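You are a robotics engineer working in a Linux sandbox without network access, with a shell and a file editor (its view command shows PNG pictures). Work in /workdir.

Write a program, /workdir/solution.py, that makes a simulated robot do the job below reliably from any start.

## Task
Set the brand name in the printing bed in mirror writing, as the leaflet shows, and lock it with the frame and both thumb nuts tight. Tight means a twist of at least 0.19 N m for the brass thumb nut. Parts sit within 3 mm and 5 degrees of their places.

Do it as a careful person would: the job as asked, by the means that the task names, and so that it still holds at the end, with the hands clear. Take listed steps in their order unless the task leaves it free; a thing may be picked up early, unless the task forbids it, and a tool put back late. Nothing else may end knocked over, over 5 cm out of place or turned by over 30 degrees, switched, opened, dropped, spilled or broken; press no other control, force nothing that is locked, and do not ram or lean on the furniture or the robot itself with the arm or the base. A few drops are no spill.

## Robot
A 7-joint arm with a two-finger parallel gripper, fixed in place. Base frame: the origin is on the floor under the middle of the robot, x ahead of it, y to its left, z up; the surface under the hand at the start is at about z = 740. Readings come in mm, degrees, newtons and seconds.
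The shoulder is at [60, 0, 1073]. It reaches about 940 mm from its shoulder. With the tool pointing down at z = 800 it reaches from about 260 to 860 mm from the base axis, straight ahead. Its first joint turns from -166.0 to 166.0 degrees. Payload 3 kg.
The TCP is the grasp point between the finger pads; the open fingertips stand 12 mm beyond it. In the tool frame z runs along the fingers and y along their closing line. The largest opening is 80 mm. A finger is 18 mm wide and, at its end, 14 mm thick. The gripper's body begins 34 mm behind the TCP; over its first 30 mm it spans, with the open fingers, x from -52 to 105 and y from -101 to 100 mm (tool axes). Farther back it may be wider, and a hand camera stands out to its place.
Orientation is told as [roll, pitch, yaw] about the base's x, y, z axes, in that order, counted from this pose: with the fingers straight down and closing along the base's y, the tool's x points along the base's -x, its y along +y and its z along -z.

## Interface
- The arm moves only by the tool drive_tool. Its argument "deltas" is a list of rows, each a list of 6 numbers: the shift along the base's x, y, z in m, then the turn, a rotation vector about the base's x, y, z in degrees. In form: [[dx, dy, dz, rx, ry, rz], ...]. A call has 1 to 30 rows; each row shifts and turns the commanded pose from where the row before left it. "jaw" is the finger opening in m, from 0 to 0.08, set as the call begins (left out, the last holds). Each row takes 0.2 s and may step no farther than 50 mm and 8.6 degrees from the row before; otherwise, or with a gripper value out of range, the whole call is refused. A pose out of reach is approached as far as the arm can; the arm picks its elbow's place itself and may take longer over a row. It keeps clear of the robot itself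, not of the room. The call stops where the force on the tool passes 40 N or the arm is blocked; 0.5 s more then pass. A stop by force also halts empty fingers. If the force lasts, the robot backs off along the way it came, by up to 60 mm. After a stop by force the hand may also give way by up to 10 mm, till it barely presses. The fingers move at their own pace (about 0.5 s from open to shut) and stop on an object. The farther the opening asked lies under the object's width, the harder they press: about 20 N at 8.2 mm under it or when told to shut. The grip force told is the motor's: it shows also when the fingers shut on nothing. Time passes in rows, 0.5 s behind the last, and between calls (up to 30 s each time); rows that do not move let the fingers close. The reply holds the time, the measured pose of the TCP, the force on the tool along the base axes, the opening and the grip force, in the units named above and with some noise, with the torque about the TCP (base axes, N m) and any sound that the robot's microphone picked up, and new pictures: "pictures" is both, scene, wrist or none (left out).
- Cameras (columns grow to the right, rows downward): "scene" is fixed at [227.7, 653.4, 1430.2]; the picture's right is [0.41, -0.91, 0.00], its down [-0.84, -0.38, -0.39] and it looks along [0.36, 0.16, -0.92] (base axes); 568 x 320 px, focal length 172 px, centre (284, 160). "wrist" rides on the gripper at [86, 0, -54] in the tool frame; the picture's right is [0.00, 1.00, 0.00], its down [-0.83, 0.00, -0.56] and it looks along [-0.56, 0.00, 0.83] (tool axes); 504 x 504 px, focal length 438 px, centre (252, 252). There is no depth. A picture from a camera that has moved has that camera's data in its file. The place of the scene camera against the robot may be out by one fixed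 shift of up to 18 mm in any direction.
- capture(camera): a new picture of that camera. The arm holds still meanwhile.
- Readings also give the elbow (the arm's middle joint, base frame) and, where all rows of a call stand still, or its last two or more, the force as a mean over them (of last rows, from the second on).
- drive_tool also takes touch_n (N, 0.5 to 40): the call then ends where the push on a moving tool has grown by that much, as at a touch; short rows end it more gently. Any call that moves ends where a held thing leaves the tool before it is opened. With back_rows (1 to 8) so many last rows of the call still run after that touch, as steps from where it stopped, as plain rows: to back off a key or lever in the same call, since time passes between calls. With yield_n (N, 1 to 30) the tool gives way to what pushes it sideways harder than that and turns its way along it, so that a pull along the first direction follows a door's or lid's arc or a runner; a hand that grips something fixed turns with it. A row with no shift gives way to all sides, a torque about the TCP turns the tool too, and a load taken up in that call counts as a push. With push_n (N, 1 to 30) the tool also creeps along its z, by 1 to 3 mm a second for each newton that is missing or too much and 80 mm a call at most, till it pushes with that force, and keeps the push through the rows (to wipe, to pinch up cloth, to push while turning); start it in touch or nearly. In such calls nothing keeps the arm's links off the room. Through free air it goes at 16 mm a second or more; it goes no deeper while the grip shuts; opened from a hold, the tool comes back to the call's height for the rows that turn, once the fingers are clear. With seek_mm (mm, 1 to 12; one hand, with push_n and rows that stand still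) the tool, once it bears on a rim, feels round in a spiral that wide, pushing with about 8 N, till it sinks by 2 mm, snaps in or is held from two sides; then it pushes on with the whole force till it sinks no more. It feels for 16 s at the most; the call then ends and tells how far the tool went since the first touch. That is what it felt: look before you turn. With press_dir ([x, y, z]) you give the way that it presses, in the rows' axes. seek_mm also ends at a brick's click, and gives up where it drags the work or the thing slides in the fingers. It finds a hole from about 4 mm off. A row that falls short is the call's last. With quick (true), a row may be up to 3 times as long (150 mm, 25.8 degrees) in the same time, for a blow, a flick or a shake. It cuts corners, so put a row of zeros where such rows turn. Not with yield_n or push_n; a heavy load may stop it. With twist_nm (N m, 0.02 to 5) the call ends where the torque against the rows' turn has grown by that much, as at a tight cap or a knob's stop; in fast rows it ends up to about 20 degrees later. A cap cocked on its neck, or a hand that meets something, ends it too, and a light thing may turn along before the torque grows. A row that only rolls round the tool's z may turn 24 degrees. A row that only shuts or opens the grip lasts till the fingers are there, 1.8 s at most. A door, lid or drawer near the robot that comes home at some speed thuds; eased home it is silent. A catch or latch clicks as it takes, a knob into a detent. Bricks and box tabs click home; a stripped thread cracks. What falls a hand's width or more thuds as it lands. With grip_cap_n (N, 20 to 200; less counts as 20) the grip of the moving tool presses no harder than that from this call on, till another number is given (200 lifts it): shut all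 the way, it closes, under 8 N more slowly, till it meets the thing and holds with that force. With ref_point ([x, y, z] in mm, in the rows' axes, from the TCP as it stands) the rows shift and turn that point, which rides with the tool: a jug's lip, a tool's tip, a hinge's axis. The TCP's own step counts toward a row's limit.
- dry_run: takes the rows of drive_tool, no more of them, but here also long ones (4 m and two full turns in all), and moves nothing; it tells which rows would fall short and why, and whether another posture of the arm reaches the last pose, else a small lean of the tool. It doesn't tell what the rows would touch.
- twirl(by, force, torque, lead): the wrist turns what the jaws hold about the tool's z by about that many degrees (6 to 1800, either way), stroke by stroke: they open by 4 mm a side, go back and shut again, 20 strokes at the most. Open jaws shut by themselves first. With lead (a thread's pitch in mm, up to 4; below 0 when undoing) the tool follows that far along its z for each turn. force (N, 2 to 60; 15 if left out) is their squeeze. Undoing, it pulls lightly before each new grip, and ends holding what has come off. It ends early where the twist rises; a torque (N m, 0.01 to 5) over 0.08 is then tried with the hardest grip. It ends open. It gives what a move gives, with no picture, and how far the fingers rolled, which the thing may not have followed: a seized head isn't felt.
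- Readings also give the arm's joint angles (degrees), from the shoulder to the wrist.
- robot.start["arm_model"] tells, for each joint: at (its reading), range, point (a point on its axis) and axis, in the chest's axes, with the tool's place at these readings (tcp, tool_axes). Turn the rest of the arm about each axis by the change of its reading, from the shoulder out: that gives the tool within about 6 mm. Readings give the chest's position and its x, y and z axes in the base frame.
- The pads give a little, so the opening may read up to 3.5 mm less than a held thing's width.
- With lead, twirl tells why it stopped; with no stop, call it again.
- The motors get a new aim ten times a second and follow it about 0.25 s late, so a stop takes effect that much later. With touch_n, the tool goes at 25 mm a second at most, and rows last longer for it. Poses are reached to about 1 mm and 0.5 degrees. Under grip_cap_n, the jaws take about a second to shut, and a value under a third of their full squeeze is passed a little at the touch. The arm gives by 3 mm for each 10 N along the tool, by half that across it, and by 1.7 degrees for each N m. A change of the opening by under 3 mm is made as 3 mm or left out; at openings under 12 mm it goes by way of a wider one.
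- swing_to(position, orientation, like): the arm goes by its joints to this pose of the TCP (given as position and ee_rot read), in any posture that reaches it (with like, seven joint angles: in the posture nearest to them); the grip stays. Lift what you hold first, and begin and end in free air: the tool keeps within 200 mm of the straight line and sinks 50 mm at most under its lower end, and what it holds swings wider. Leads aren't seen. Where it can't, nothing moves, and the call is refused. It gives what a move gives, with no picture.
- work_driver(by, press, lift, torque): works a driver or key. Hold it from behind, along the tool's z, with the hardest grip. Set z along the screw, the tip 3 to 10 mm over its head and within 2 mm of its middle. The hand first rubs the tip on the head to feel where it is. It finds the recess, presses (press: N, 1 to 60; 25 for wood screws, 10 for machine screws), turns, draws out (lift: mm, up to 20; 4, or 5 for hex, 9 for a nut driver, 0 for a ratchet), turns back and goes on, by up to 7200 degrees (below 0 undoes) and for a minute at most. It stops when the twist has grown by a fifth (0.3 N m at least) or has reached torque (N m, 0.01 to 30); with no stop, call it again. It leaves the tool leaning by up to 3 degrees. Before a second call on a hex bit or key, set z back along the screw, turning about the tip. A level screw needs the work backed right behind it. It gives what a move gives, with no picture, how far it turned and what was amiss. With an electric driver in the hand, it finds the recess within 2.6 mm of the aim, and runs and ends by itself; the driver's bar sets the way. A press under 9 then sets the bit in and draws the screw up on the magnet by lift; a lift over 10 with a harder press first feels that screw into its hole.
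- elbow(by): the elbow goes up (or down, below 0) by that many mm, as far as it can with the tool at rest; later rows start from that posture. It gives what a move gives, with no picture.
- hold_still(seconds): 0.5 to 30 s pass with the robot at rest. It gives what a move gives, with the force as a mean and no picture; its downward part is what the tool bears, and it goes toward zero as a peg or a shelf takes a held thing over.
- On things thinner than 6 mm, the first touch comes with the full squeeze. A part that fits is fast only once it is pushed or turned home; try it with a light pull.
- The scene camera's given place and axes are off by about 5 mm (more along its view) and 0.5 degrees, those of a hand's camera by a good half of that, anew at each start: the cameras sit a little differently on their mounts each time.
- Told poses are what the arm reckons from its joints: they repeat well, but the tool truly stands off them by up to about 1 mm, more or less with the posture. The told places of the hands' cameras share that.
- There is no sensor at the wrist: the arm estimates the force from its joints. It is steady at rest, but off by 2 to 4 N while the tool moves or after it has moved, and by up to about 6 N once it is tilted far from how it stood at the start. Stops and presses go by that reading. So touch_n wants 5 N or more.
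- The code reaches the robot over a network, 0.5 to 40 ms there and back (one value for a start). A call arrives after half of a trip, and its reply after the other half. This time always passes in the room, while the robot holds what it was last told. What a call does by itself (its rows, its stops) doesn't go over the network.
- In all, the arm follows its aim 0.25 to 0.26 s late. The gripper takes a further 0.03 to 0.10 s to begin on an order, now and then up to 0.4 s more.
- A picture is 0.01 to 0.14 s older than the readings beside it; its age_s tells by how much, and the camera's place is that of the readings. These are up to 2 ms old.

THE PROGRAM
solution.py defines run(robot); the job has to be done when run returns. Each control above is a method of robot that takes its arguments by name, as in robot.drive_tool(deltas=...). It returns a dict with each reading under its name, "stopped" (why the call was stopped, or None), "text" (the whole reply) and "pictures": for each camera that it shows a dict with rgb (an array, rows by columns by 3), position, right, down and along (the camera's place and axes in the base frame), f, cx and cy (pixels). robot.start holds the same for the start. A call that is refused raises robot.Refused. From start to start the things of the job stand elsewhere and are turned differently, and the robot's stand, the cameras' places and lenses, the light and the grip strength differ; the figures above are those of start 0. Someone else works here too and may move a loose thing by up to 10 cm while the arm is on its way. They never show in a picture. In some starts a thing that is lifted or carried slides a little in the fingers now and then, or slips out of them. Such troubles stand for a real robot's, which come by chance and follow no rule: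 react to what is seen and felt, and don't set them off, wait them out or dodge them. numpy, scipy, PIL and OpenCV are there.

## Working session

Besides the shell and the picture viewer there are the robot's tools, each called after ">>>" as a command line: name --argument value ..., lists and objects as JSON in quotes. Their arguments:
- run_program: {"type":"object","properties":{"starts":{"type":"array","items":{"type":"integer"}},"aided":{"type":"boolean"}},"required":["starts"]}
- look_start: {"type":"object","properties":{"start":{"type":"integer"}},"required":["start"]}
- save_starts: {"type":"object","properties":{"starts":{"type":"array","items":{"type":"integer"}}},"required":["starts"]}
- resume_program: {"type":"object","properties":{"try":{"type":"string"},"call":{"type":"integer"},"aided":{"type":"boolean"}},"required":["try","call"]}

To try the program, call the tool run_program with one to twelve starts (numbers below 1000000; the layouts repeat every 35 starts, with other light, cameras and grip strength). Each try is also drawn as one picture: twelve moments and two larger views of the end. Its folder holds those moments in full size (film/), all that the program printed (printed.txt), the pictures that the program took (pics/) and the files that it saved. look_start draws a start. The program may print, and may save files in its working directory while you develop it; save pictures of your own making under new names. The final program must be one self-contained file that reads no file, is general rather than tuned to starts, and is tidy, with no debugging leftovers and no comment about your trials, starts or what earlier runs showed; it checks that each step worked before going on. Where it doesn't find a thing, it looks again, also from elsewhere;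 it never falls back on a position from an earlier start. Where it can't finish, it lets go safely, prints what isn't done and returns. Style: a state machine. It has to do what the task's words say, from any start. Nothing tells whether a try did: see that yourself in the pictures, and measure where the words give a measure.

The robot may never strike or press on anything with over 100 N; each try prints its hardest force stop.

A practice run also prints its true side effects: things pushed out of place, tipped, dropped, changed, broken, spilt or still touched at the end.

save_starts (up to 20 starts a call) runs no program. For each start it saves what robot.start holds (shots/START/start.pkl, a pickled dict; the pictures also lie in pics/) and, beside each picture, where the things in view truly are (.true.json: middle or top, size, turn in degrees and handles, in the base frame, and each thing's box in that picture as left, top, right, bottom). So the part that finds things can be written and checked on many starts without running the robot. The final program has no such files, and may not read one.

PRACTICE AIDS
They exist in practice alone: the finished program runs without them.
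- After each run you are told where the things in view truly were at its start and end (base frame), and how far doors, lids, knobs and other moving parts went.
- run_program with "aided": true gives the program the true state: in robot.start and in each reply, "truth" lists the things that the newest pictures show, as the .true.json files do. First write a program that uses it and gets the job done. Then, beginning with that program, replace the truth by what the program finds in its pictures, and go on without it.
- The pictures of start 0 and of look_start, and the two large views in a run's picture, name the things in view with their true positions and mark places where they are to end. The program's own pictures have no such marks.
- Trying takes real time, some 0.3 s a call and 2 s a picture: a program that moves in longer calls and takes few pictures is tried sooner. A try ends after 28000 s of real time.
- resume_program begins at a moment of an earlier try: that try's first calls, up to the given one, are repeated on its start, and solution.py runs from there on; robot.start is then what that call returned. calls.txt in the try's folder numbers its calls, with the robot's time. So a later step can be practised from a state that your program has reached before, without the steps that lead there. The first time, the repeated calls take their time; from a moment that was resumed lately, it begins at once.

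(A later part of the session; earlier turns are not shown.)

```bash
cd /workdir && wc -l src/*.py && cat build.sh && cat src/p1_shapes.py
```

```text
  293 src/p1_shapes.py
  209 src/p2_vision.py
  274 src/p3_find.py
  160 src/p4_arm.py
  347 src/p5_scene.py
  510 src/p6_job.py
 1793 total
#!/bin/bash
cd /workdir; cat src/p*.py > main.py
if [ "$1" = clean ]; then cp main.py solution.py; else cat main.py dbg/log.py ${1:+dbg/$1.py} > solution.py; fi
python3 -m py_compile solution.py
"""Sets the brand name in the printing bed in mirror writing and locks it with frame and nuts.

Lengths are in mm, angles in degrees, and a pose is a 4 x 4 matrix in the base frame.

The hand frame lies in the TCP. Its z points from the fingers up to the wrist, its y along the
closing line and its x away from the wrist camera. The frame of a part lies in the middle of its
underside. The bed's y points away from its yellow strip, and a letter's y to the letter's head.
"""
import contextlib
import enum
import itertools
from collections import Counter, namedtuple

import cv2
import numpy as np
from numpy.linalg import inv, norm
from scipy.spatial.transform import Rotation


# ---------------------------------------------------------------------------------------------
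# Geometry
# ---------------------------------------------------------------------------------------------

def pose(x=0.0, y=0.0, z=0.0, yaw=0.0, pitch=0.0, roll=0.0):
    matrix = np.eye(4)
    matrix[:3, :3] = Rotation.from_euler("xyz", [roll, pitch, yaw], degrees=True).as_matrix()
    matrix[:3, 3] = x, y, z
    return matrix


def nudge(step):
    """The pose of a small shift (three numbers) and turn (three more)."""
    matrix = np.eye(4)
    matrix[:3, :3] = Rotation.from_rotvec(step[3:6], degrees=True).as_matrix()
    matrix[:3, 3] = step[:3]
    return matrix


def apply(matrix, points):
    return np.asarray(points, float) @ matrix[:3, :3].T + matrix[:3, 3]


def raised(matrix, by):
    return pose(z=by) @ matrix


def wrap(angle):
    return (angle + 180.0) % 360.0 - 180.0


def yaw_of(matrix):
    return np.degrees(np.arctan2(matrix[1, 0], matrix[0, 0]))


def tilt_of(matrix):
    return np.degrees(np.arccos(np.clip(matrix[2, 2], -1.0, 1.0)))


def turn_between(first, second):
    return Rotation.from_matrix(second[:3, :3] @ first[:3, :3].T).as_rotvec(degrees=True)


def step_between(first, second):
    """The nudge that takes the first pose to the second, in the first one's axes."""
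    change = inv(first) @ second
    return np.r_[change[:3, 3], turn_between(np.eye(4), change)]


def apart(first, second):
    """The level distance between two poses."""
    return norm(first[:2, 3] - second[:2, 3])


def rectangle(half_x, half_y, x=0.0, y=0.0):
    return [(x - half_x, y - half_y), (x + half_x, y - half_y),
            (x + half_x, y + half_y), (x - half_x, y + half_y)]


def arc(x, y, radius, first, last, count):
    angles = np.radians(np.linspace(first, last, count))
    return list(zip(x + radius * np.cos(angles), y + radius * np.sin(angles)))


def circle(radius, x=0.0, count=24):
    return arc(x, 0.0, radius, 0, 360, count + 1)[:-1]


def mirrored(right_half):
    return right_half + [(-x, y) for x, y in reversed(right_half) if x]


def box(half_x, half_y, bottom, top, x=0.0, y=0.0):
    return np.array([(x - half_x, y - half_y, bottom), (x + half_x, y + half_y, top)])


def corners(boxes):
    return np.array([corner for low_high in boxes for corner in itertools.product(*low_high.T)])


def hidden_by(boxes, points, eye):
    """Which points the boxes hide from the eye."""
    hidden = np.zeros(len(points), bool)
    rays = eye - points + 1e-9
    for low, high in boxes:
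        ends = np.stack([low + 0.1 - points, high - 0.1 - points]) / rays
        enter, leave = ends.min(0).max(1), ends.max(0).min(1)
        hidden |= (enter < leave) & (leave > 0)
    return hidden


# ---------------------------------------------------------------------------------------------
# The parts of the kit
# ---------------------------------------------------------------------------------------------

BRAND = "MARLICOT"              # in the leaflet's order, from the bed's +x end on
SYMMETRIC = "IO"                # these read the same when turned half round
WIDTH = dict(M=30.0, A=25.8, R=22.9, L=20.0, I=12.6, C=21.9, O=24.4, T=21.0)
FOOT_LENGTH, FOOT_TOP = 44.0, 10.5
BODY_LENGTH, BODY_TOP, GLYPH_TOP = 36.0, 29.2, 32.0

BED_LENGTH, BED_WIDTH, BED_UNDERSIDE, BED_TOP = 304.0, 72.0, 2.5, 22.0
POCKET_LENGTH, POCKET_WIDTH, POCKET_FLOOR = 182.4, 45.6, 12.0
STRIP_LENGTH, STRIP_WIDTH = 80.0, 6.0
STUD_X, STUD_TOP, THREAD_PITCH = 130.0, 38.0, 1.0

FRAME_LENGTH, FRAME_WIDTH, FRAME_THICKNESS = 292.0, 56.0, 5.0
WINDOW_LENGTH, WINDOW_WIDTH, HOLE_RADIUS = 184.4, 38.6, 3.7
FRAME_SEAT = POCKET_FLOOR + FOOT_TOP

NUT_RADIUS, NUT_BORE, NUT_COLLAR, NUT_HEIGHT = 12.5, 3.2, 3.4, 14.0
COLLAR_RADIUS = 8.0
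NUT_SEAT = FRAME_SEAT + FRAME_THICKNESS
NUT_START = STUD_TOP - 5.2      # a nut slips this far down its stud before the thread takes

LEAFLET_WIDTH, LEAFLET_LENGTH, LEAFLET_LEAN, LEAFLET_DEPTH = 420.0, 301.0, 30.0, 195.0

# The mirrored letters as seen from above; outlines run anticlockwise and holes clockwise.
GLYPHS = dict(
    M=[mirrored([(0.85, -10.4), (8.5, 4.4), (8.5, -14), (13.05, -14), (13.05, 14), (8.25, 14),
                 (0, -1.9)])],
    A=[mirrored([(4.7, -8.3), (6.3, -14), (10.9, -14), (3.7, 14)]),
       [(0, 9.6), (3.55, -3.7), (-3.55, -3.7)]],
    R=[[(4.85, -14), (9.5, -14), (9.5, 14)] + arc(-0.9, 5.5, 8.55, 90, 250, 9)
       + [(-9.3, -14), (-4.3, -14), (1.4, -3.05), (4.85, -3.05)],
       [(4.85, 9.4), (4.85, 1.6)] + arc(-0.9, 5.5, 3.9, 270, 90, 7)],
    L=[[(-8, -14), (8, -14), (8, 14), (3.4, 14), (3.4, -9.4), (-8, -9.4)]],
    I=[rectangle(2.3, 14)],
    C=[arc(-0.15, -4.9, 9.05, -164, 0, 10) + arc(-0.15, 4.9, 9.05, 0, 164, 10)
       + arc(-0.15, 4.9, 4.4, 164, 0, 8) + arc(-0.15, -4.9, 4.4, 0, -164, 8)],
    O=[arc(0, 3.8, 10.2, 0, 180, 11) + arc(0, -3.8, 10.2, 180, 360, 11),
       arc(0, -3.8, 5.6, 360, 180, 9) + arc(0, 3.8, 5.6, 180, 0, 9)],
    T=[mirrored([(2.3, -14), (2.3, 9.4), (8.5, 9.4), (8.5, 14)])],
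)

# The step in colour that is met on crossing an edge outward.
ANY = np.zeros(3)
BRIGHTER = np.array([1.0, 1.0, 1.0]) / np.sqrt(3)
LESS_RED = np.array([-1.0, 2.0, -1.0]) / np.sqrt(6)
LESS_YELLOW = np.array([-1.0, -1.0, 2.0]) / np.sqrt(6)
LESS_WARM = np.array([-1.0, 0.0, 1.0]) / np.sqrt(2)


class Prism:
    """An upright prism, told by the edges that a camera sees of it.

    The colour steps are those of its top edge where the wall under it is hidden (rim) or seen
    (crease), of the lower edge of a seen wall (base) and of its upright outline (side). An edge
    with the step None is not used.
    """

    def __init__(self, outline, bottom, top, spacing, rim=None, crease=None, base=None, side=None):
        self.outline = np.array(outline, float)
        self.bottom, self.top, self.spacing = bottom, top, spacing
        self.rim, self.crease, self.base, self.side = rim, crease, base, side
        runs = np.roll(self.outline, -1, 0) - self.outline
        lengths = norm(runs, axis=1)
        self.normals = np.c_[runs[:, 1], -runs[:, 0]] / lengths[:, None]
        counts = np.maximum(1, (lengths / spacing).astype(int))
        self.wall = np.repeat(np.arange(len(runs)), counts)
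        shares = np.concatenate([(np.arange(count) + 0.5) / count for count in counts])
        self.points = self.outline[self.wall] + runs[self.wall] * shares[:, None]

    def edges(self, eye):
        """Rows of point, direction and colour step; outward is to the direction's right."""
        offset = ((eye[:2] - self.outline) * self.normals).sum(1)
        normals = self.normals[self.wall]
        directions = np.c_[-normals[:, 1], normals[:, 0], np.zeros(len(normals))]
        seen = offset[self.wall] > 0
        reach = norm(np.c_[self.points, np.full(len(seen), self.top)] - eye, axis=1)
        plain = offset[self.wall] * (self.top - self.bottom) / reach ** 2 > 0.006
        rows = [np.empty((0, 9))]
        for step, chosen, z in ((self.rim, ~seen, self.top), (self.crease, plain, self.top),
                                (self.base, seen if self.crease is None else plain, self.bottom)):
            if step is not None:
                rows.append(np.c_[self.points, np.full(len(seen), z), directions,
                                  np.tile(step, (len(seen), 1))][chosen])
        if self.side is not None:
            heights = np.arange(self.bottom + 1.0, self.top - 0.5, self.spacing)
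            for corner, before, after in zip(self.outline, np.roll(offset, 1) > 0, offset > 0):
                if before != after:
                    rows.append([[*corner, z, 0, 0, 1 if before else -1, *self.side]
                                 for z in heights])
        return np.vstack(rows)


class Shape:
    """Prisms that give a thing's edges, boxes that give its bulk, and boxes that hide edges.

    Its solids are the corners of the convex pieces that make up its silhouette.
    """

    def __init__(self, prisms, boxes, screens=(), solids=None, glyph=()):
        self.prisms, self.boxes, self.screens, self.glyph = prisms, boxes, screens, glyph
        self.solids = solids or [corners([part]) for part in boxes]
        self.outline = np.vstack([np.empty((0, 3)), *self.solids, *glyph])

    def edges(self, eye):
        rows = np.vstack([prism.edges(eye) for prism in self.prisms])
        return rows[~hidden_by(self.screens, rows[:, :3], eye)]

    def behind(self, screens):
        """The same shape with further boxes that may hide its edges."""
        return Shape(self.prisms, self.boxes, [*self.screens, *screens])


def extruded(outline, *levels):
    return np.array([(x, y, z) for z in levels for x, y in outline])


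def glyph_prisms(letter):
    return [Prism(loop, BODY_TOP, GLYPH_TOP, 0.7, rim=LESS_RED, base=LESS_RED)
            for loop in GLYPHS[letter]]


def block_shape(letter):
    half = WIDTH[letter] / 2
    wood = dict(spacing=1.0, rim=LESS_WARM, side=LESS_WARM)
    foot, body = box(half, FOOT_LENGTH / 2, 0, FOOT_TOP), box(half, BODY_LENGTH / 2, 0, BODY_TOP)
    return Shape([Prism(rectangle(half, FOOT_LENGTH / 2), 0, FOOT_TOP, base=LESS_WARM, **wood),
                  Prism(rectangle(half, BODY_LENGTH / 2), FOOT_TOP, BODY_TOP, **wood),
                  *glyph_prisms(letter)],
                 [foot, box(half, BODY_LENGTH / 2, 0, GLYPH_TOP)], [foot, body],
                 [corners([foot]), corners([body])],
                 [extruded(loop, z) for z in (BODY_TOP, GLYPH_TOP) for loop in GLYPHS[letter]])


def bed_shape():
    half_x, half_y = BED_LENGTH / 2, BED_WIDTH / 2
    pocket = rectangle(POCKET_LENGTH / 2, POCKET_WIDTH / 2)[::-1]
    strip = rectangle(STRIP_LENGTH / 2, STRIP_WIDTH / 2, y=STRIP_WIDTH / 2 - half_y)
    rail = (BED_WIDTH - POCKET_WIDTH) / 4
    end = (BED_LENGTH - POCKET_LENGTH) / 4
    walls = [box(half_x, rail, 0, BED_TOP, y=side * (half_y - rail)) for side in (-1, 1)]
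    walls += [box(end, half_y, 0, BED_TOP, x=side * (half_x - end)) for side in (-1, 1)]
    studs = [box(4, 4, 0, STUD_TOP, x=side * STUD_X) for side in (-1, 1)]
    return Shape([Prism(rectangle(half_x, half_y), BED_UNDERSIDE, BED_TOP, 2.5,
                        rim=BRIGHTER, crease=-BRIGHTER),
                  Prism(pocket, POCKET_FLOOR, BED_TOP, 2.5, crease=-BRIGHTER, base=BRIGHTER),
                  Prism(strip, BED_TOP, BED_TOP, 1.5, rim=LESS_YELLOW, base=LESS_YELLOW)],
                 [box(half_x, half_y, 0, POCKET_FLOOR), *walls, *studs], walls)


def frame_shape():
    half_x, half_y = FRAME_LENGTH / 2, FRAME_WIDTH / 2
    window = rectangle(WINDOW_LENGTH / 2, WINDOW_WIDTH / 2)[::-1]
    holes = [circle(HOLE_RADIUS, side * STUD_X, 16)[::-1] for side in (-1, 1)]
    return Shape([Prism(loop, 0, FRAME_THICKNESS, 2.0, rim=ANY, crease=ANY, base=ANY)
                  for loop in (rectangle(half_x, half_y), window)]
                 + [Prism(loop, 0, FRAME_THICKNESS, 0.7, rim=-BRIGHTER) for loop in holes],
                 [box(half_x, half_y, 0, FRAME_THICKNESS)])


def leaflet_shape():
    """The printed sheet, in a frame whose y runs up the sheet from its lower edge."""
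    sheet = rectangle(LEAFLET_WIDTH / 2, LEAFLET_LENGTH / 2, y=LEAFLET_LENGTH / 2)
    return Shape([Prism(sheet, 0, 0, 5.0, rim=-BRIGHTER, base=-BRIGHTER)],
                 [box(LEAFLET_WIDTH / 2, LEAFLET_LENGTH / 2, -3, 0, y=LEAFLET_LENGTH / 2)])


NUTS = ("first nut", "second nut")
BED, LEAFLET = bed_shape(), leaflet_shape()
NUT = Shape([Prism(circle(NUT_RADIUS, count=36), NUT_COLLAR, NUT_HEIGHT, 1.0,
                   rim=ANY, crease=ANY, base=ANY),
             Prism(circle(NUT_BORE, count=16)[::-1], 0, NUT_HEIGHT - 0.5, 0.5,
                   rim=-BRIGHTER, crease=-BRIGHTER)],
            [box(NUT_RADIUS, NUT_RADIUS, 0, NUT_HEIGHT)],
            solids=[extruded(circle(NUT_RADIUS, count=12), NUT_COLLAR, NUT_HEIGHT),
                    extruded(circle(COLLAR_RADIUS, count=12), 0, NUT_COLLAR)])
SHAPES = {**{letter: block_shape(letter) for letter in BRAND}, "frame": frame_shape(),
          **{nut: NUT for nut in NUTS}}
FACES = {letter: Shape(glyph_prisms(letter), []) for letter in BRAND}
```

```bash
cd /workdir && cat src/p2_vision.py src/p3_find.py
```

```text
# ---------------------------------------------------------------------------------------------
# Pictures and fitting shapes to them
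# ---------------------------------------------------------------------------------------------

FINGER_TIP, FINGER_HALF_WIDTH, FINGER_THICKNESS = 12.0, 9.0, 14.0

Fit = namedtuple("Fit", "pose matched shown")   # shares of the edges: matched, and in view


def hand_pose(reading):
    return pose(*reading["position"], *reading["ee_rot"][::-1])


def finger_boxes(opening, margin=0.0):
    """Each finger as its slim end and two steps of its thicker root."""
    steps = ((FINGER_THICKNESS, -FINGER_TIP, 8.0), (20.0, 8.0, 20.0), (27.0, 20.0, 34.0))
    return [box(FINGER_HALF_WIDTH + margin, thickness / 2 + margin, bottom, top,
                y=side * (opening + thickness) / 2)
            for side in (-1, 1) for thickness, bottom, top in steps]


class Camera:
    """The wrist camera; its mount is its pose in the hand frame."""

    def __init__(self, reading):
        picture = reading["pictures"]["wrist"]
        eye = np.eye(4)
        axes = np.array([picture["right"], picture["down"], picture["along"]], float).T
        eye[:3, :3] = Rotation.from_matrix(axes).as_matrix()
        eye[:3, 3] = picture["position"]
        self.told_mount = self.mount = inv(hand_pose(reading)) @ eye
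        self.focal = picture["f"]
        self.centre = np.array([picture["cx"], picture["cy"]]) - 0.5

    def project(self, points):
        return self.focal * points[..., :2] / np.maximum(points[..., 2:], 1.0) + self.centre


class View:
    """A wrist picture with the hand's pose, and which of its pixels the hand leaves open."""

    def __init__(self, reading, camera, held_corners=None):
        self.camera = camera
        self.hand = hand_pose(reading)
        self.rgb = cv2.GaussianBlur(reading["pictures"]["wrist"]["rgb"].astype(np.float32),
                                    (0, 0), 0.7)
        self.whole = np.zeros(self.rgb.shape[:2], np.uint8)
        self.whole[3:-3, 3:-3] = 1
        self.open = self.whole.copy()
        for finger in finger_boxes(reading["grip_width"], margin=2.0):
            self.cover(self.open, corners([finger + [[0, 0, -2], [0, 0, 0]]]))
        if held_corners is not None:
            self.cover(self.open, held_corners)

    def cover(self, mask, points_in_hand):
        pixels = self.camera.project(apply(inv(self.camera.mount), points_in_hand))
        cv2.fillConvexPoly(mask, cv2.convexHull(np.round(pixels).astype(np.int32)), 0)

    def cover_thing(self, mask, shape, place, margin):
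        for part in shape.boxes:
            self.cover(mask, apply(inv(self.hand) @ place, corners([part + [[-margin], [margin]]])))

    @property
    def eye(self):
        return self.hand @ self.camera.mount

    def project(self, points):
        return self.camera.project(apply(inv(self.eye), points))

    def cast(self, pixels, z):
        """Where the rays of these pixels meet the level z."""
        flat = (np.asarray(pixels, float) - self.camera.centre) / self.camera.focal
        rays = np.concatenate([flat, np.ones_like(flat[..., :1])], -1) @ self.eye[:3, :3].T
        return self.eye[:3, 3] + rays * (z - self.eye[2, 3]) / np.minimum(rays[..., 2:], -0.05)

    def shows(self, points):
        return sample(self.open, self.project(points), cv2.INTER_NEAREST) > 0


def sample(image, pixels, how=cv2.INTER_LINEAR):
    """The image's values at these pixels; zero outside of it."""
    flat = np.asarray(pixels, np.float32).reshape(-1, 2)
    padded = np.zeros((len(flat) // 1024 + 1, 1024, 2), np.float32)
    padded.reshape(-1, 2)[:len(flat)] = np.clip(flat, -10, 10000)
    values = cv2.remap(image, padded, None, how).reshape(-1, *image.shape[2:])
    return values[:len(flat)].reshape(np.shape(pixels)[:-1] + image.shape[2:])


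def projected_edges(view, shape, in_camera, mask):
    """The shape's edges that are in view: points, pixels, outward normals and colour steps."""
    rows = shape.edges(inv(in_camera)[:3, 3])
    pixels = view.camera.project(apply(in_camera, rows[:, :3]))
    ahead = view.camera.project(apply(in_camera, rows[:, :3] + 0.1 * rows[:, 3:6])) - pixels
    normals = np.c_[-ahead[:, 1], ahead[:, 0]] / (norm(ahead, axis=1)[:, None] + 1e-9)
    shown = sample(mask, pixels, cv2.INTER_NEAREST) > 0
    return (rows[shown, :3], pixels[shown], normals[shown], rows[shown, 6:],
            shown.sum() / max(len(rows), 1))


def edge_strengths(view, pixels, normals, steps, offsets):
    """How plainly the picture shows each edge's colour step at these offsets along its normal."""
    along = np.c_[-normals[:, 1], normals[:, 0]]
    line = pixels[:, None] + offsets[None, :, None] * normals[:, None]
    change = sum(side * sample(view.rgb, line + (0.6 * side * normals + k * along)[:, None])
                 for side in (-1, 1) for k in (-1.2, 0, 1.2)) / 3.6
    return np.where(steps.any(1)[:, None], (change * steps[:, None]).sum(-1), norm(change, axis=-1))


def match_edges(view, shape, in_camera, radius, mask):
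    """Seeks each edge point within the radius: points, found pixels, normals, and the counts."""
    points, pixels, normals, steps, shown = projected_edges(view, shape, in_camera, mask)
    offsets = np.arange(-radius - 0.5, radius + 0.75, 0.5)
    strength = edge_strengths(view, pixels, normals, steps, offsets)
    before, here, after = strength[:, :-2], strength[:, 1:-1], strength[:, 2:]
    merit = np.where((here >= before) & (here > after) & (here > 2.5), np.sqrt(np.abs(here)), 0)
    best = np.argmax(merit * np.exp(-(offsets[1:-1] / radius) ** 2), 1)
    each = np.arange(len(best)), best
    found = merit[each] > 0
    bend = np.minimum(before[each] - 2 * here[each] + after[each], -1e-6)
    offset = offsets[1:-1][best] + 0.25 * (before[each] - after[each]) / bend
    targets = pixels + normals * offset[:, None]
    return points[found], targets[found], normals[found], len(points), shown


def align(views, shape, placing, spread, radii, held=False, start=None):
    """Adjusts the numbers that placing(numbers, view) turns into the shape's pose in the camera.

    spread is how far each number may be expected from zero. Gives the numbers, the share of the
    edges in view that the pictures bear out, and the largest share of edges in any view.
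    """
    spread = np.asarray(spread, float)
    numbers = np.zeros(len(spread)) if start is None else np.array(start, float)
    free = np.flatnonzero(spread)

    def misses(values):
        return np.concatenate([
            ((view.camera.project(apply(placing(values, view), points)) - targets) * normals).sum(1)
            for view, (points, targets, normals, _, _) in zip(views, matches)])

    for radius in radii:
        matches = [match_edges(view, shape, placing(numbers, view), radius,
                               view.whole if held else view.open) for view in views]
        miss = misses(numbers)
        slopes = np.array([(misses(numbers + 0.01 * unit) - miss) / 0.01
                           for unit in np.eye(len(spread))[free]]).T
        step = np.zeros(len(free))
        for scale in (radius / 2, radius / 3, radius / 4, radius / 5, radius / 5):
            weights = 0.3 / (1 + ((miss + slopes @ step) / scale) ** 2)
            step = -np.linalg.solve(
                slopes.T @ (slopes * weights[:, None]) + np.diag(spread[free] ** -2),
                slopes.T @ (weights * miss) + numbers[free] / spread[free] ** 2)
        numbers[free] += step
    sought = sum(match[3] for match in matches)
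    matched = (np.abs(misses(numbers)) < 1.0).sum() / max(sought, 1)
    return numbers, matched, max(match[4] for match in matches)


def fit(views, shape, guess, spread, radii=(8, 5, 3, 2, 2)):
    """Refines a thing's pose; spread is the doubt about its shift and turn, in its own axes."""
    numbers, matched, shown = align(
        views, shape, lambda step, view: inv(view.eye) @ guess @ nudge(step), spread, radii)
    return Fit(guess @ nudge(numbers), matched, shown)


def fit_held(view, shape, guess, spread):
    """Refines the pose of a held thing; the pose and the spread are in the hand frame."""
    numbers, matched, shown = align(
        [view], shape, lambda step, _: inv(view.camera.mount) @ nudge(step) @ guess, spread,
        (16, 10, 6, 4, 2, 2), held=True)
    return Fit(nudge(numbers) @ guess, matched, shown)


def calibrate(views, bed, height_spread):
    """Refines the camera's mount together with the bed's pose, from views of several sides."""
    camera = views[0].camera
    start = np.r_[np.zeros(6), step_between(camera.told_mount, camera.mount)]

    def placing(numbers, view):
        return inv(view.hand @ camera.told_mount @ nudge(numbers[6:])) @ bed @ nudge(numbers[:6])

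    spread = (6, 6, height_spread, 0, 0, 2, 3, 3, 5, 0.3, 0.3, 0.3)
    numbers, matched, shown = align(views, BED, placing, spread, (12, 8, 5, 3, 2, 2), start=start)
    camera.mount = camera.told_mount @ nudge(numbers[6:])
    return Fit(bed @ nudge(numbers[:6]), matched, shown)


def edge_score(views, shape, guess, slack):
    """How well the pictures show the shape's edges within slack pixels of a rough pose."""
    scores = [[0.0] * 20]
    for view in views:
        _, pixels, normals, steps, _ = projected_edges(view, shape, inv(view.eye) @ guess, view.open)
        strength = edge_strengths(view, pixels, normals, steps, np.arange(-slack, slack + 0.5))
        scores.append(np.clip(strength.max(1) / 10.0, 0, 1))
    return np.concatenate(scores).mean()


def blobs(mask, least):
    """The pixels of each connected patch of the mask that has at least so many."""
    count, labels, stats, _ = cv2.connectedComponentsWithStats(mask.astype(np.uint8))
    return [np.argwhere(labels == k)[:, ::-1] for k in range(1, count) if stats[k, 4] >= least]


def whole_blobs(mask, view, least):
    """Those blobs that are cut off neither by the picture's border nor by the hand."""
    inner = cv2.erode(view.open, np.ones((3, 3)))
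    return [pixels for pixels in blobs(mask & (view.open > 0), least)
            if inner[pixels[:, 1], pixels[:, 0]].all()]


# ---------------------------------------------------------------------------------------------
# Finding things
# ---------------------------------------------------------------------------------------------

def find_bed(view, table, shape):
    """The bed, found by its yellow strip, or None."""
    red, green, blue = view.rgb.transpose(2, 0, 1)
    yellow = (green - blue > 0.35 * green + 15) & (green > 0.75 * red) & (green < 1.15 * red)
    fits = []
    for pixels in blobs(yellow & (view.open > 0), 60):
        points = view.cast(pixels, table + BED_TOP)[:, :2].astype(np.float32)
        (x, y), sides, angle = cv2.minAreaRect(points)
        if abs(max(sides) - STRIP_LENGTH) > 15 or min(sides) > 25:
            continue
        for turn in (0, 180):
            strip = pose(x, y, table, angle + turn + (90 if sides[0] < sides[1] else 0))
            guess = strip @ pose(y=BED_WIDTH / 2 + min(sides) / 2 - STRIP_WIDTH)
            fits.append(fit([view], shape, guess, (8, 8, 4, 0, 0, 3), (12, 8, 5, 3, 2, 2)))
    fits = [found for found in fits if found.matched > 0.6 and found.shown > 0.5]
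    return max(fits, key=lambda found: found.matched).pose if fits else None


def find_leaflet(view, bed):
    """The leaflet's sheet, which leans back somewhere behind the bed, or None."""
    def sheet(x, y, yaw):
        return bed @ pose(x, y, 4.0, yaw, roll=90.0 - LEAFLET_LEAN)

    def score(place):
        return edge_score([view], LEAFLET, sheet(*place), 4)

    rows = sorted(itertools.product([0], range(150, 360, 7), range(-20, 21, 2)), key=score)
    places = sorted(((x, y, yaw) for _, y, yaw in rows[-6:] for x in range(-180, 181, 8)),
                    key=lambda place: score((place[0], place[1] + place[0] * np.tan(
                        np.radians(place[2])), place[2])))
    fits = [fit([view], LEAFLET, sheet(x, y + x * np.tan(np.radians(yaw)), yaw),
                (10, 3, 10, 0.5, 3, 2), (10, 6, 4, 2, 2)) for x, y, yaw in places[-5:]]
    best = max(fits, key=lambda found: found.matched)
    return best.pose if best.matched > 0.55 else None


PATCH = np.stack(np.meshgrid(*[np.arange(-22.0, 23.0)] * 2), -1)


def unit_pattern(patch):
    pattern = cv2.GaussianBlur(patch.astype(np.float32), (0, 0), 1.0).ravel()
    return (pattern - pattern.mean()) / (norm(pattern - pattern.mean()) + 1e-9)


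def glyph_templates():
    """Each letter at each turn, about its centroid: (letter, yaw, centroid) and the patterns."""
    keys, patterns = [], []
    for letter, loops in GLYPHS.items():
        drawing = np.zeros((400, 400), np.uint8)
        cv2.fillPoly(drawing, [np.int32(np.array(loop) * 10 + 200) for loop in loops], 1)
        centroid = np.argwhere(drawing).mean(0)[::-1] / 10 - 20
        for yaw in range(0, 180 if letter in SYMMETRIC else 360, 6):
            points = PATCH @ pose(yaw=yaw)[:2, :2] + centroid
            keys.append((letter, yaw, centroid))
            patterns.append(unit_pattern(sample(drawing, points * 10 + 200)))
    return keys, np.array(patterns)


GLYPH_KEYS, GLYPH_PATTERNS = glyph_templates()


def find_blocks(view, table):
    """The upright letter blocks in the view, as (letter, fit)."""
    red = view.rgb @ np.float32([1, -2, 1]) > 0.2 * view.rgb.sum(-1) + 5
    face = (BODY_TOP + GLYPH_TOP) / 2
    found = []
    for pixels in whole_blobs(red, view, 50):
        points = view.cast(pixels, table + face)
        if not 22 < max(cv2.minAreaRect(points[:, :2].astype(np.float32))[1]) < 45:
            continue
        alone = np.zeros(red.shape, np.float32)
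        alone[pixels[:, 1], pixels[:, 0]] = 1
        middle = points.mean(0)
        patch = sample(alone, view.project(middle + np.dstack([PATCH, 0 * PATCH[..., 0]])))
        likeness = GLYPH_PATTERNS @ unit_pattern(patch)
        if likeness.max() > 0.7:
            letter, yaw, centroid = GLYPH_KEYS[np.argmax(likeness)]
            guess = pose(*middle[:2], table, yaw) @ pose(*-centroid)
            found.append((letter, fit([view], SHAPES[letter], guess, (3, 3, 0.3, 0, 0, 5),
                                      (5, 3, 2, 2))))
    return [(letter, best) for letter, best in found if best.matched > 0.5 and best.shown > 0.7]


def dark_holes(view, z):
    """Small dark spots on a plain ground at about this level, as (point, colour of the ground)."""
    middle = view.cast(view.camera.centre, z)
    steps = np.arange(-320.0, 321.0)
    points = middle + np.dstack([*np.meshgrid(steps, steps), np.zeros((len(steps),) * 2)])
    pixels = view.project(points).astype(np.float32)
    level = cv2.remap(view.rgb, pixels, None, cv2.INTER_LINEAR)
    radius = norm(PATCH[12:-12, 12:-12], axis=-1)
    core, ring = radius < 2.5, (radius > 6) & (radius < 9.5)
    grey = level.mean(-1)
    depth = 1 - (cv2.filter2D(grey, -1, core / core.sum()) + 8) / (
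        cv2.erode(grey, ring.astype(np.uint8)) + 8)
    ground = cv2.filter2D(level, -1, ring / ring.sum())
    peaks = (depth > 0.15) & (depth == cv2.dilate(depth, np.ones((13, 13))))
    return [(point, colour) for point, colour in zip(points[peaks], ground[peaks])
            if view.shows(point)]


def brassy(colour):
    red, green, blue = colour
    return green - blue > 0.08 * green + 10 and green > 0.6 * red


def find_nuts(view, z):
    """The nuts that lie flat on this level."""
    fits = [fit([view], NUT, pose(*point[:2], z), (3, 3, 0.3, 0, 0, 0), (5, 3, 2, 2))
            for point, colour in dark_holes(view, z + NUT_HEIGHT - 1) if brassy(colour)]
    return [found for found in fits if found.matched > 0.6 and found.shown > 0.7]


def find_frame(views, level):
    """The frame, found by its two holes at about this level; it may lie flat or askew."""
    holes = []
    for point, _ in itertools.chain(*(dark_holes(view, level) for view in views)):
        if all(norm(point - other) > 4 for other in holes):
            holes.append(point)
    guesses = []
    for first, second in itertools.combinations(holes, 2):
        if abs(norm(second - first) - 2 * STUD_X) < 15:
            yaw = np.degrees(np.arctan2(*(second - first)[1::-1]))
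            guesses += [pose(*(first + second) / 2, yaw, 0, roll) @ pose(z=-FRAME_THICKNESS)
                        for roll in (-30, -15, 0, 15, 30)]
    guesses.sort(key=lambda guess: -edge_score(views, SHAPES["frame"], guess, 5))
    fits = [fit(views, SHAPES["frame"], guess, (8, 8, 10, 12, 4, 3), (10, 8, 6, 4, 3, 2, 2))
            for guess in guesses[:5]]
    return max(fits, key=lambda found: found.matched, default=None)


def looks_framed(view, bed):
    """Whether the ends of the bed are covered by the frame, which is lighter than its rails."""
    plates = [(x, y, NUT_SEAT) for x in range(-142, 143, 4) for y in (-22, -16, 16, 22)
              if abs(x) > WINDOW_LENGTH / 2 + 5]
    rails = [(x, y, BED_TOP) for x, y in itertools.product(range(-142, 143, 4), (-32.5, 32.5))
             if abs(x) > WINDOW_LENGTH / 2 + 5]
    light, dark = (sample(view.rgb, view.project(points[view.shows(points)])).mean(-1)
                   for points in (apply(bed, plates), apply(bed, rails)))
    return len(light) > 0 and len(dark) > 0 and light.mean() > 1.35 * dark.mean()


# The kinds of colour, and what a pixel of each kind counts in the four zones of a silhouette:
# outside, in a ring round it, on its body and on its glyph.
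OTHER, WOOD, RED, BRASS, HIDDEN = range(5)
BLOCK_MERITS = [(0, 0, -2, -2), (0, -1, 2, -2), (0, -1, -1, 4), (0, 0, 0, -2), (0, 0, 0, 0)]
NUT_MERITS = [(0, 0, -1, 0), (0, -1, 1, 0), (0, 0, -2, 0), (0, -2, 2, 0), (0, 0, 0, 0)]
QUARTER_TURNS = [nudge([0, 0, 0, *turn])
                 for turn in Rotation.create_group("O").as_rotvec(degrees=True)]


def colour_kinds(view, known):
    """The kind of each pixel's colour; warm ones that the known things account for are hidden."""
    red, green, blue = np.log(view.rgb + 10).transpose(2, 0, 1)
    redness, yellowness = (step - np.median(step) for step in (red - green, green - blue))
    warm = (redness + yellowness > 0.35) & (redness > 0.05)
    untold = view.open.copy()
    for shape, place in known:
        if shape not in (BED, SHAPES["frame"]):
            view.cover_thing(untold, shape, place, 1.0)
    return np.select([(view.open == 0) | warm & (untold == 0), ~warm, redness > yellowness + 0.3,
                      yellowness > 0.65], [HIDDEN, OTHER, RED, BRASS], WOOD).astype(np.uint8)


class Silhouettes:
    """Finds a block or a nut that lies anyhow, by the colours that several views show."""

    def __init__(self, views, shape, known, table):
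        self.views, self.shape, self.table = views, shape, table
        self.kinds = [colour_kinds(view, known) for view in views]
        self.cameras = [inv(view.eye) for view in views]
        self.merits = np.array(NUT_MERITS if shape is NUT else BLOCK_MERITS)
        self.middle = pose(z=shape.outline[:, 2].max() / 2)
        self.random = np.random.default_rng(0)

    def lumps(self, near, reach, searched):
        """The likeliest points for the part's middle near a point, but not near searched ones."""
        steps = np.arange(-reach, reach, 4.0)
        cells = np.stack(np.meshgrid(near[0] + steps, near[1] + steps,
                                     self.table + np.arange(7.0, 65.0, 6.0)), -1).reshape(-1, 3)
        total, count = np.zeros((2, len(cells)))
        for view, kinds in zip(self.views, self.kinds):
            merit = np.float32(self.merits[:, 2:].max(1).clip(-2, 2))[kinds]
            pixels = view.project(cells)
            total += sample(cv2.GaussianBlur(merit, (0, 0), 5), pixels)
            count += sample(view.open, pixels, cv2.INTER_NEAREST)
        score = np.where(count >= 2, total / (count + 0.5), 0)
        for point in searched:
            score[norm(cells - point, axis=1) < 50] = 0
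        for _ in range(6):
            if score.max() > 0.4:
                best = cells[np.argmax(score)]
                score[norm((cells - best) * (1, 1, 0.5), axis=1) < 25] = 0
                yield best

    def likeness(self, place):
        """How well the views bear out this pose of the part; about 1 at best."""
        merit, areas = 0.0, []
        cuts = np.cumsum([len(points) for points in (*self.shape.solids, *self.shape.glyph)])
        for view, camera, kinds in zip(self.views, self.cameras, self.kinds):
            in_camera = camera @ place
            pixels = view.camera.project(apply(in_camera, self.shape.outline))
            low, high = np.int32(pixels.min(0)) - 6, np.int32(pixels.max(0)) + 8
            if low.min() < 0 or (high > kinds.shape[::-1]).any():
                continue
            *pieces, _ = np.split(np.int32((pixels - low) * 8), cuts)
            hulls = [cv2.convexHull(piece) for piece in pieces[:len(self.shape.solids)]]
            loops = pieces[len(hulls):]
            layers = [([hull], 2) for hull in hulls]
            glyph = [(loops[:len(loops) // 2], 3), (loops[len(loops) // 2:], 3)] if loops else []
            faces_eye = -in_camera[:3, 3] @ in_camera[:3, 2] > BODY_TOP
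            zones = cv2.polylines(np.zeros((high - low)[::-1], np.uint8), hulls, True, 1, 9, shift=3)
            for outlines, zone in layers + glyph if faces_eye else glyph + layers:
                cv2.fillPoly(zones, outlines, zone, shift=3)
            counts = cv2.calcHist([kinds[low[1]:high[1], low[0]:high[0]], zones], [0, 1], None,
                                  [5, 4], [0, 5, 0, 4]) * (in_camera[2, 3] / 300) ** 2
            merit += (counts * self.merits).sum()
            areas.append(2 * counts[:, 2:].sum())
        sunk = max(0.0, self.table - 0.5 - apply(place, self.shape.outline)[:, 2].min())
        return merit / sum(areas) - 0.03 * sunk if len(areas) >= 2 else -1.0

    def moved(self, place, step):
        return place @ self.middle @ step @ inv(self.middle)

    def improved(self, places, count, steps, size):
        """The best of the poses, each improved by random steps, the best first."""
        scored = []
        for place in sorted(places, key=self.likeness)[-count:]:
            best = self.likeness(place)
            for step in self.random.normal(size=(steps, 6)) * size * (1, 1, 1, 3, 3, 3):
                trial = self.moved(place, nudge(step * (self.random.random(6) < 0.5)))
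                likeness = self.likeness(trial)
                if likeness > best:
                    best, place = likeness, trial
            scored.append((best, len(scored), place))
        return [place for _, _, place in sorted(scored, reverse=True)]

    def find(self, near, reach, searched=()):
        """The part's pose within reach of a point, or None."""
        found, best = None, 0.55
        for point in self.lumps(near, reach, searched):
            places = [pose(*point, yaw) @ turn @ inv(self.middle)
                      for yaw in range(0, 90, 15) for turn in QUARTER_TURNS]
            places = self.improved(self.improved(places, 24, 30, 3.0), 4, 100, 2.0)
            places += [self.moved(places[0], turn) for turn in QUARTER_TURNS]
            place = self.improved(self.improved(places, 20, 50, 1.5), 4, 200, 0.7)[0]
            if self.likeness(place) > best:
                found, best = place, self.likeness(place)
            if best > 0.85:
                break
        return found


def clutter_votes(view, known):
    """How much each pixel speaks for an unknown thing; known holds (shape, pose) of the others."""
    told = view.open.copy()
    for shape, place in known:
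        view.cover_thing(told, shape, place, 5.0)
    votes = np.float32(-0.7) * (view.open > told)
    if told.mean() > 0.25:
        shade = np.log(view.rgb + 10)
        shade -= np.median(shade[told > 0], axis=0)
        light = shade.mean(-1)
        plain = (norm(shade - light[..., None], axis=-1) < 0.15) & (light > -0.8)
        votes[plain & (told > 0)] = -100
        for pixels in whole_blobs(~plain & (told > 0), view, 20):
            votes[pixels[:, 1], pixels[:, 0]] = 1
    return votes
```

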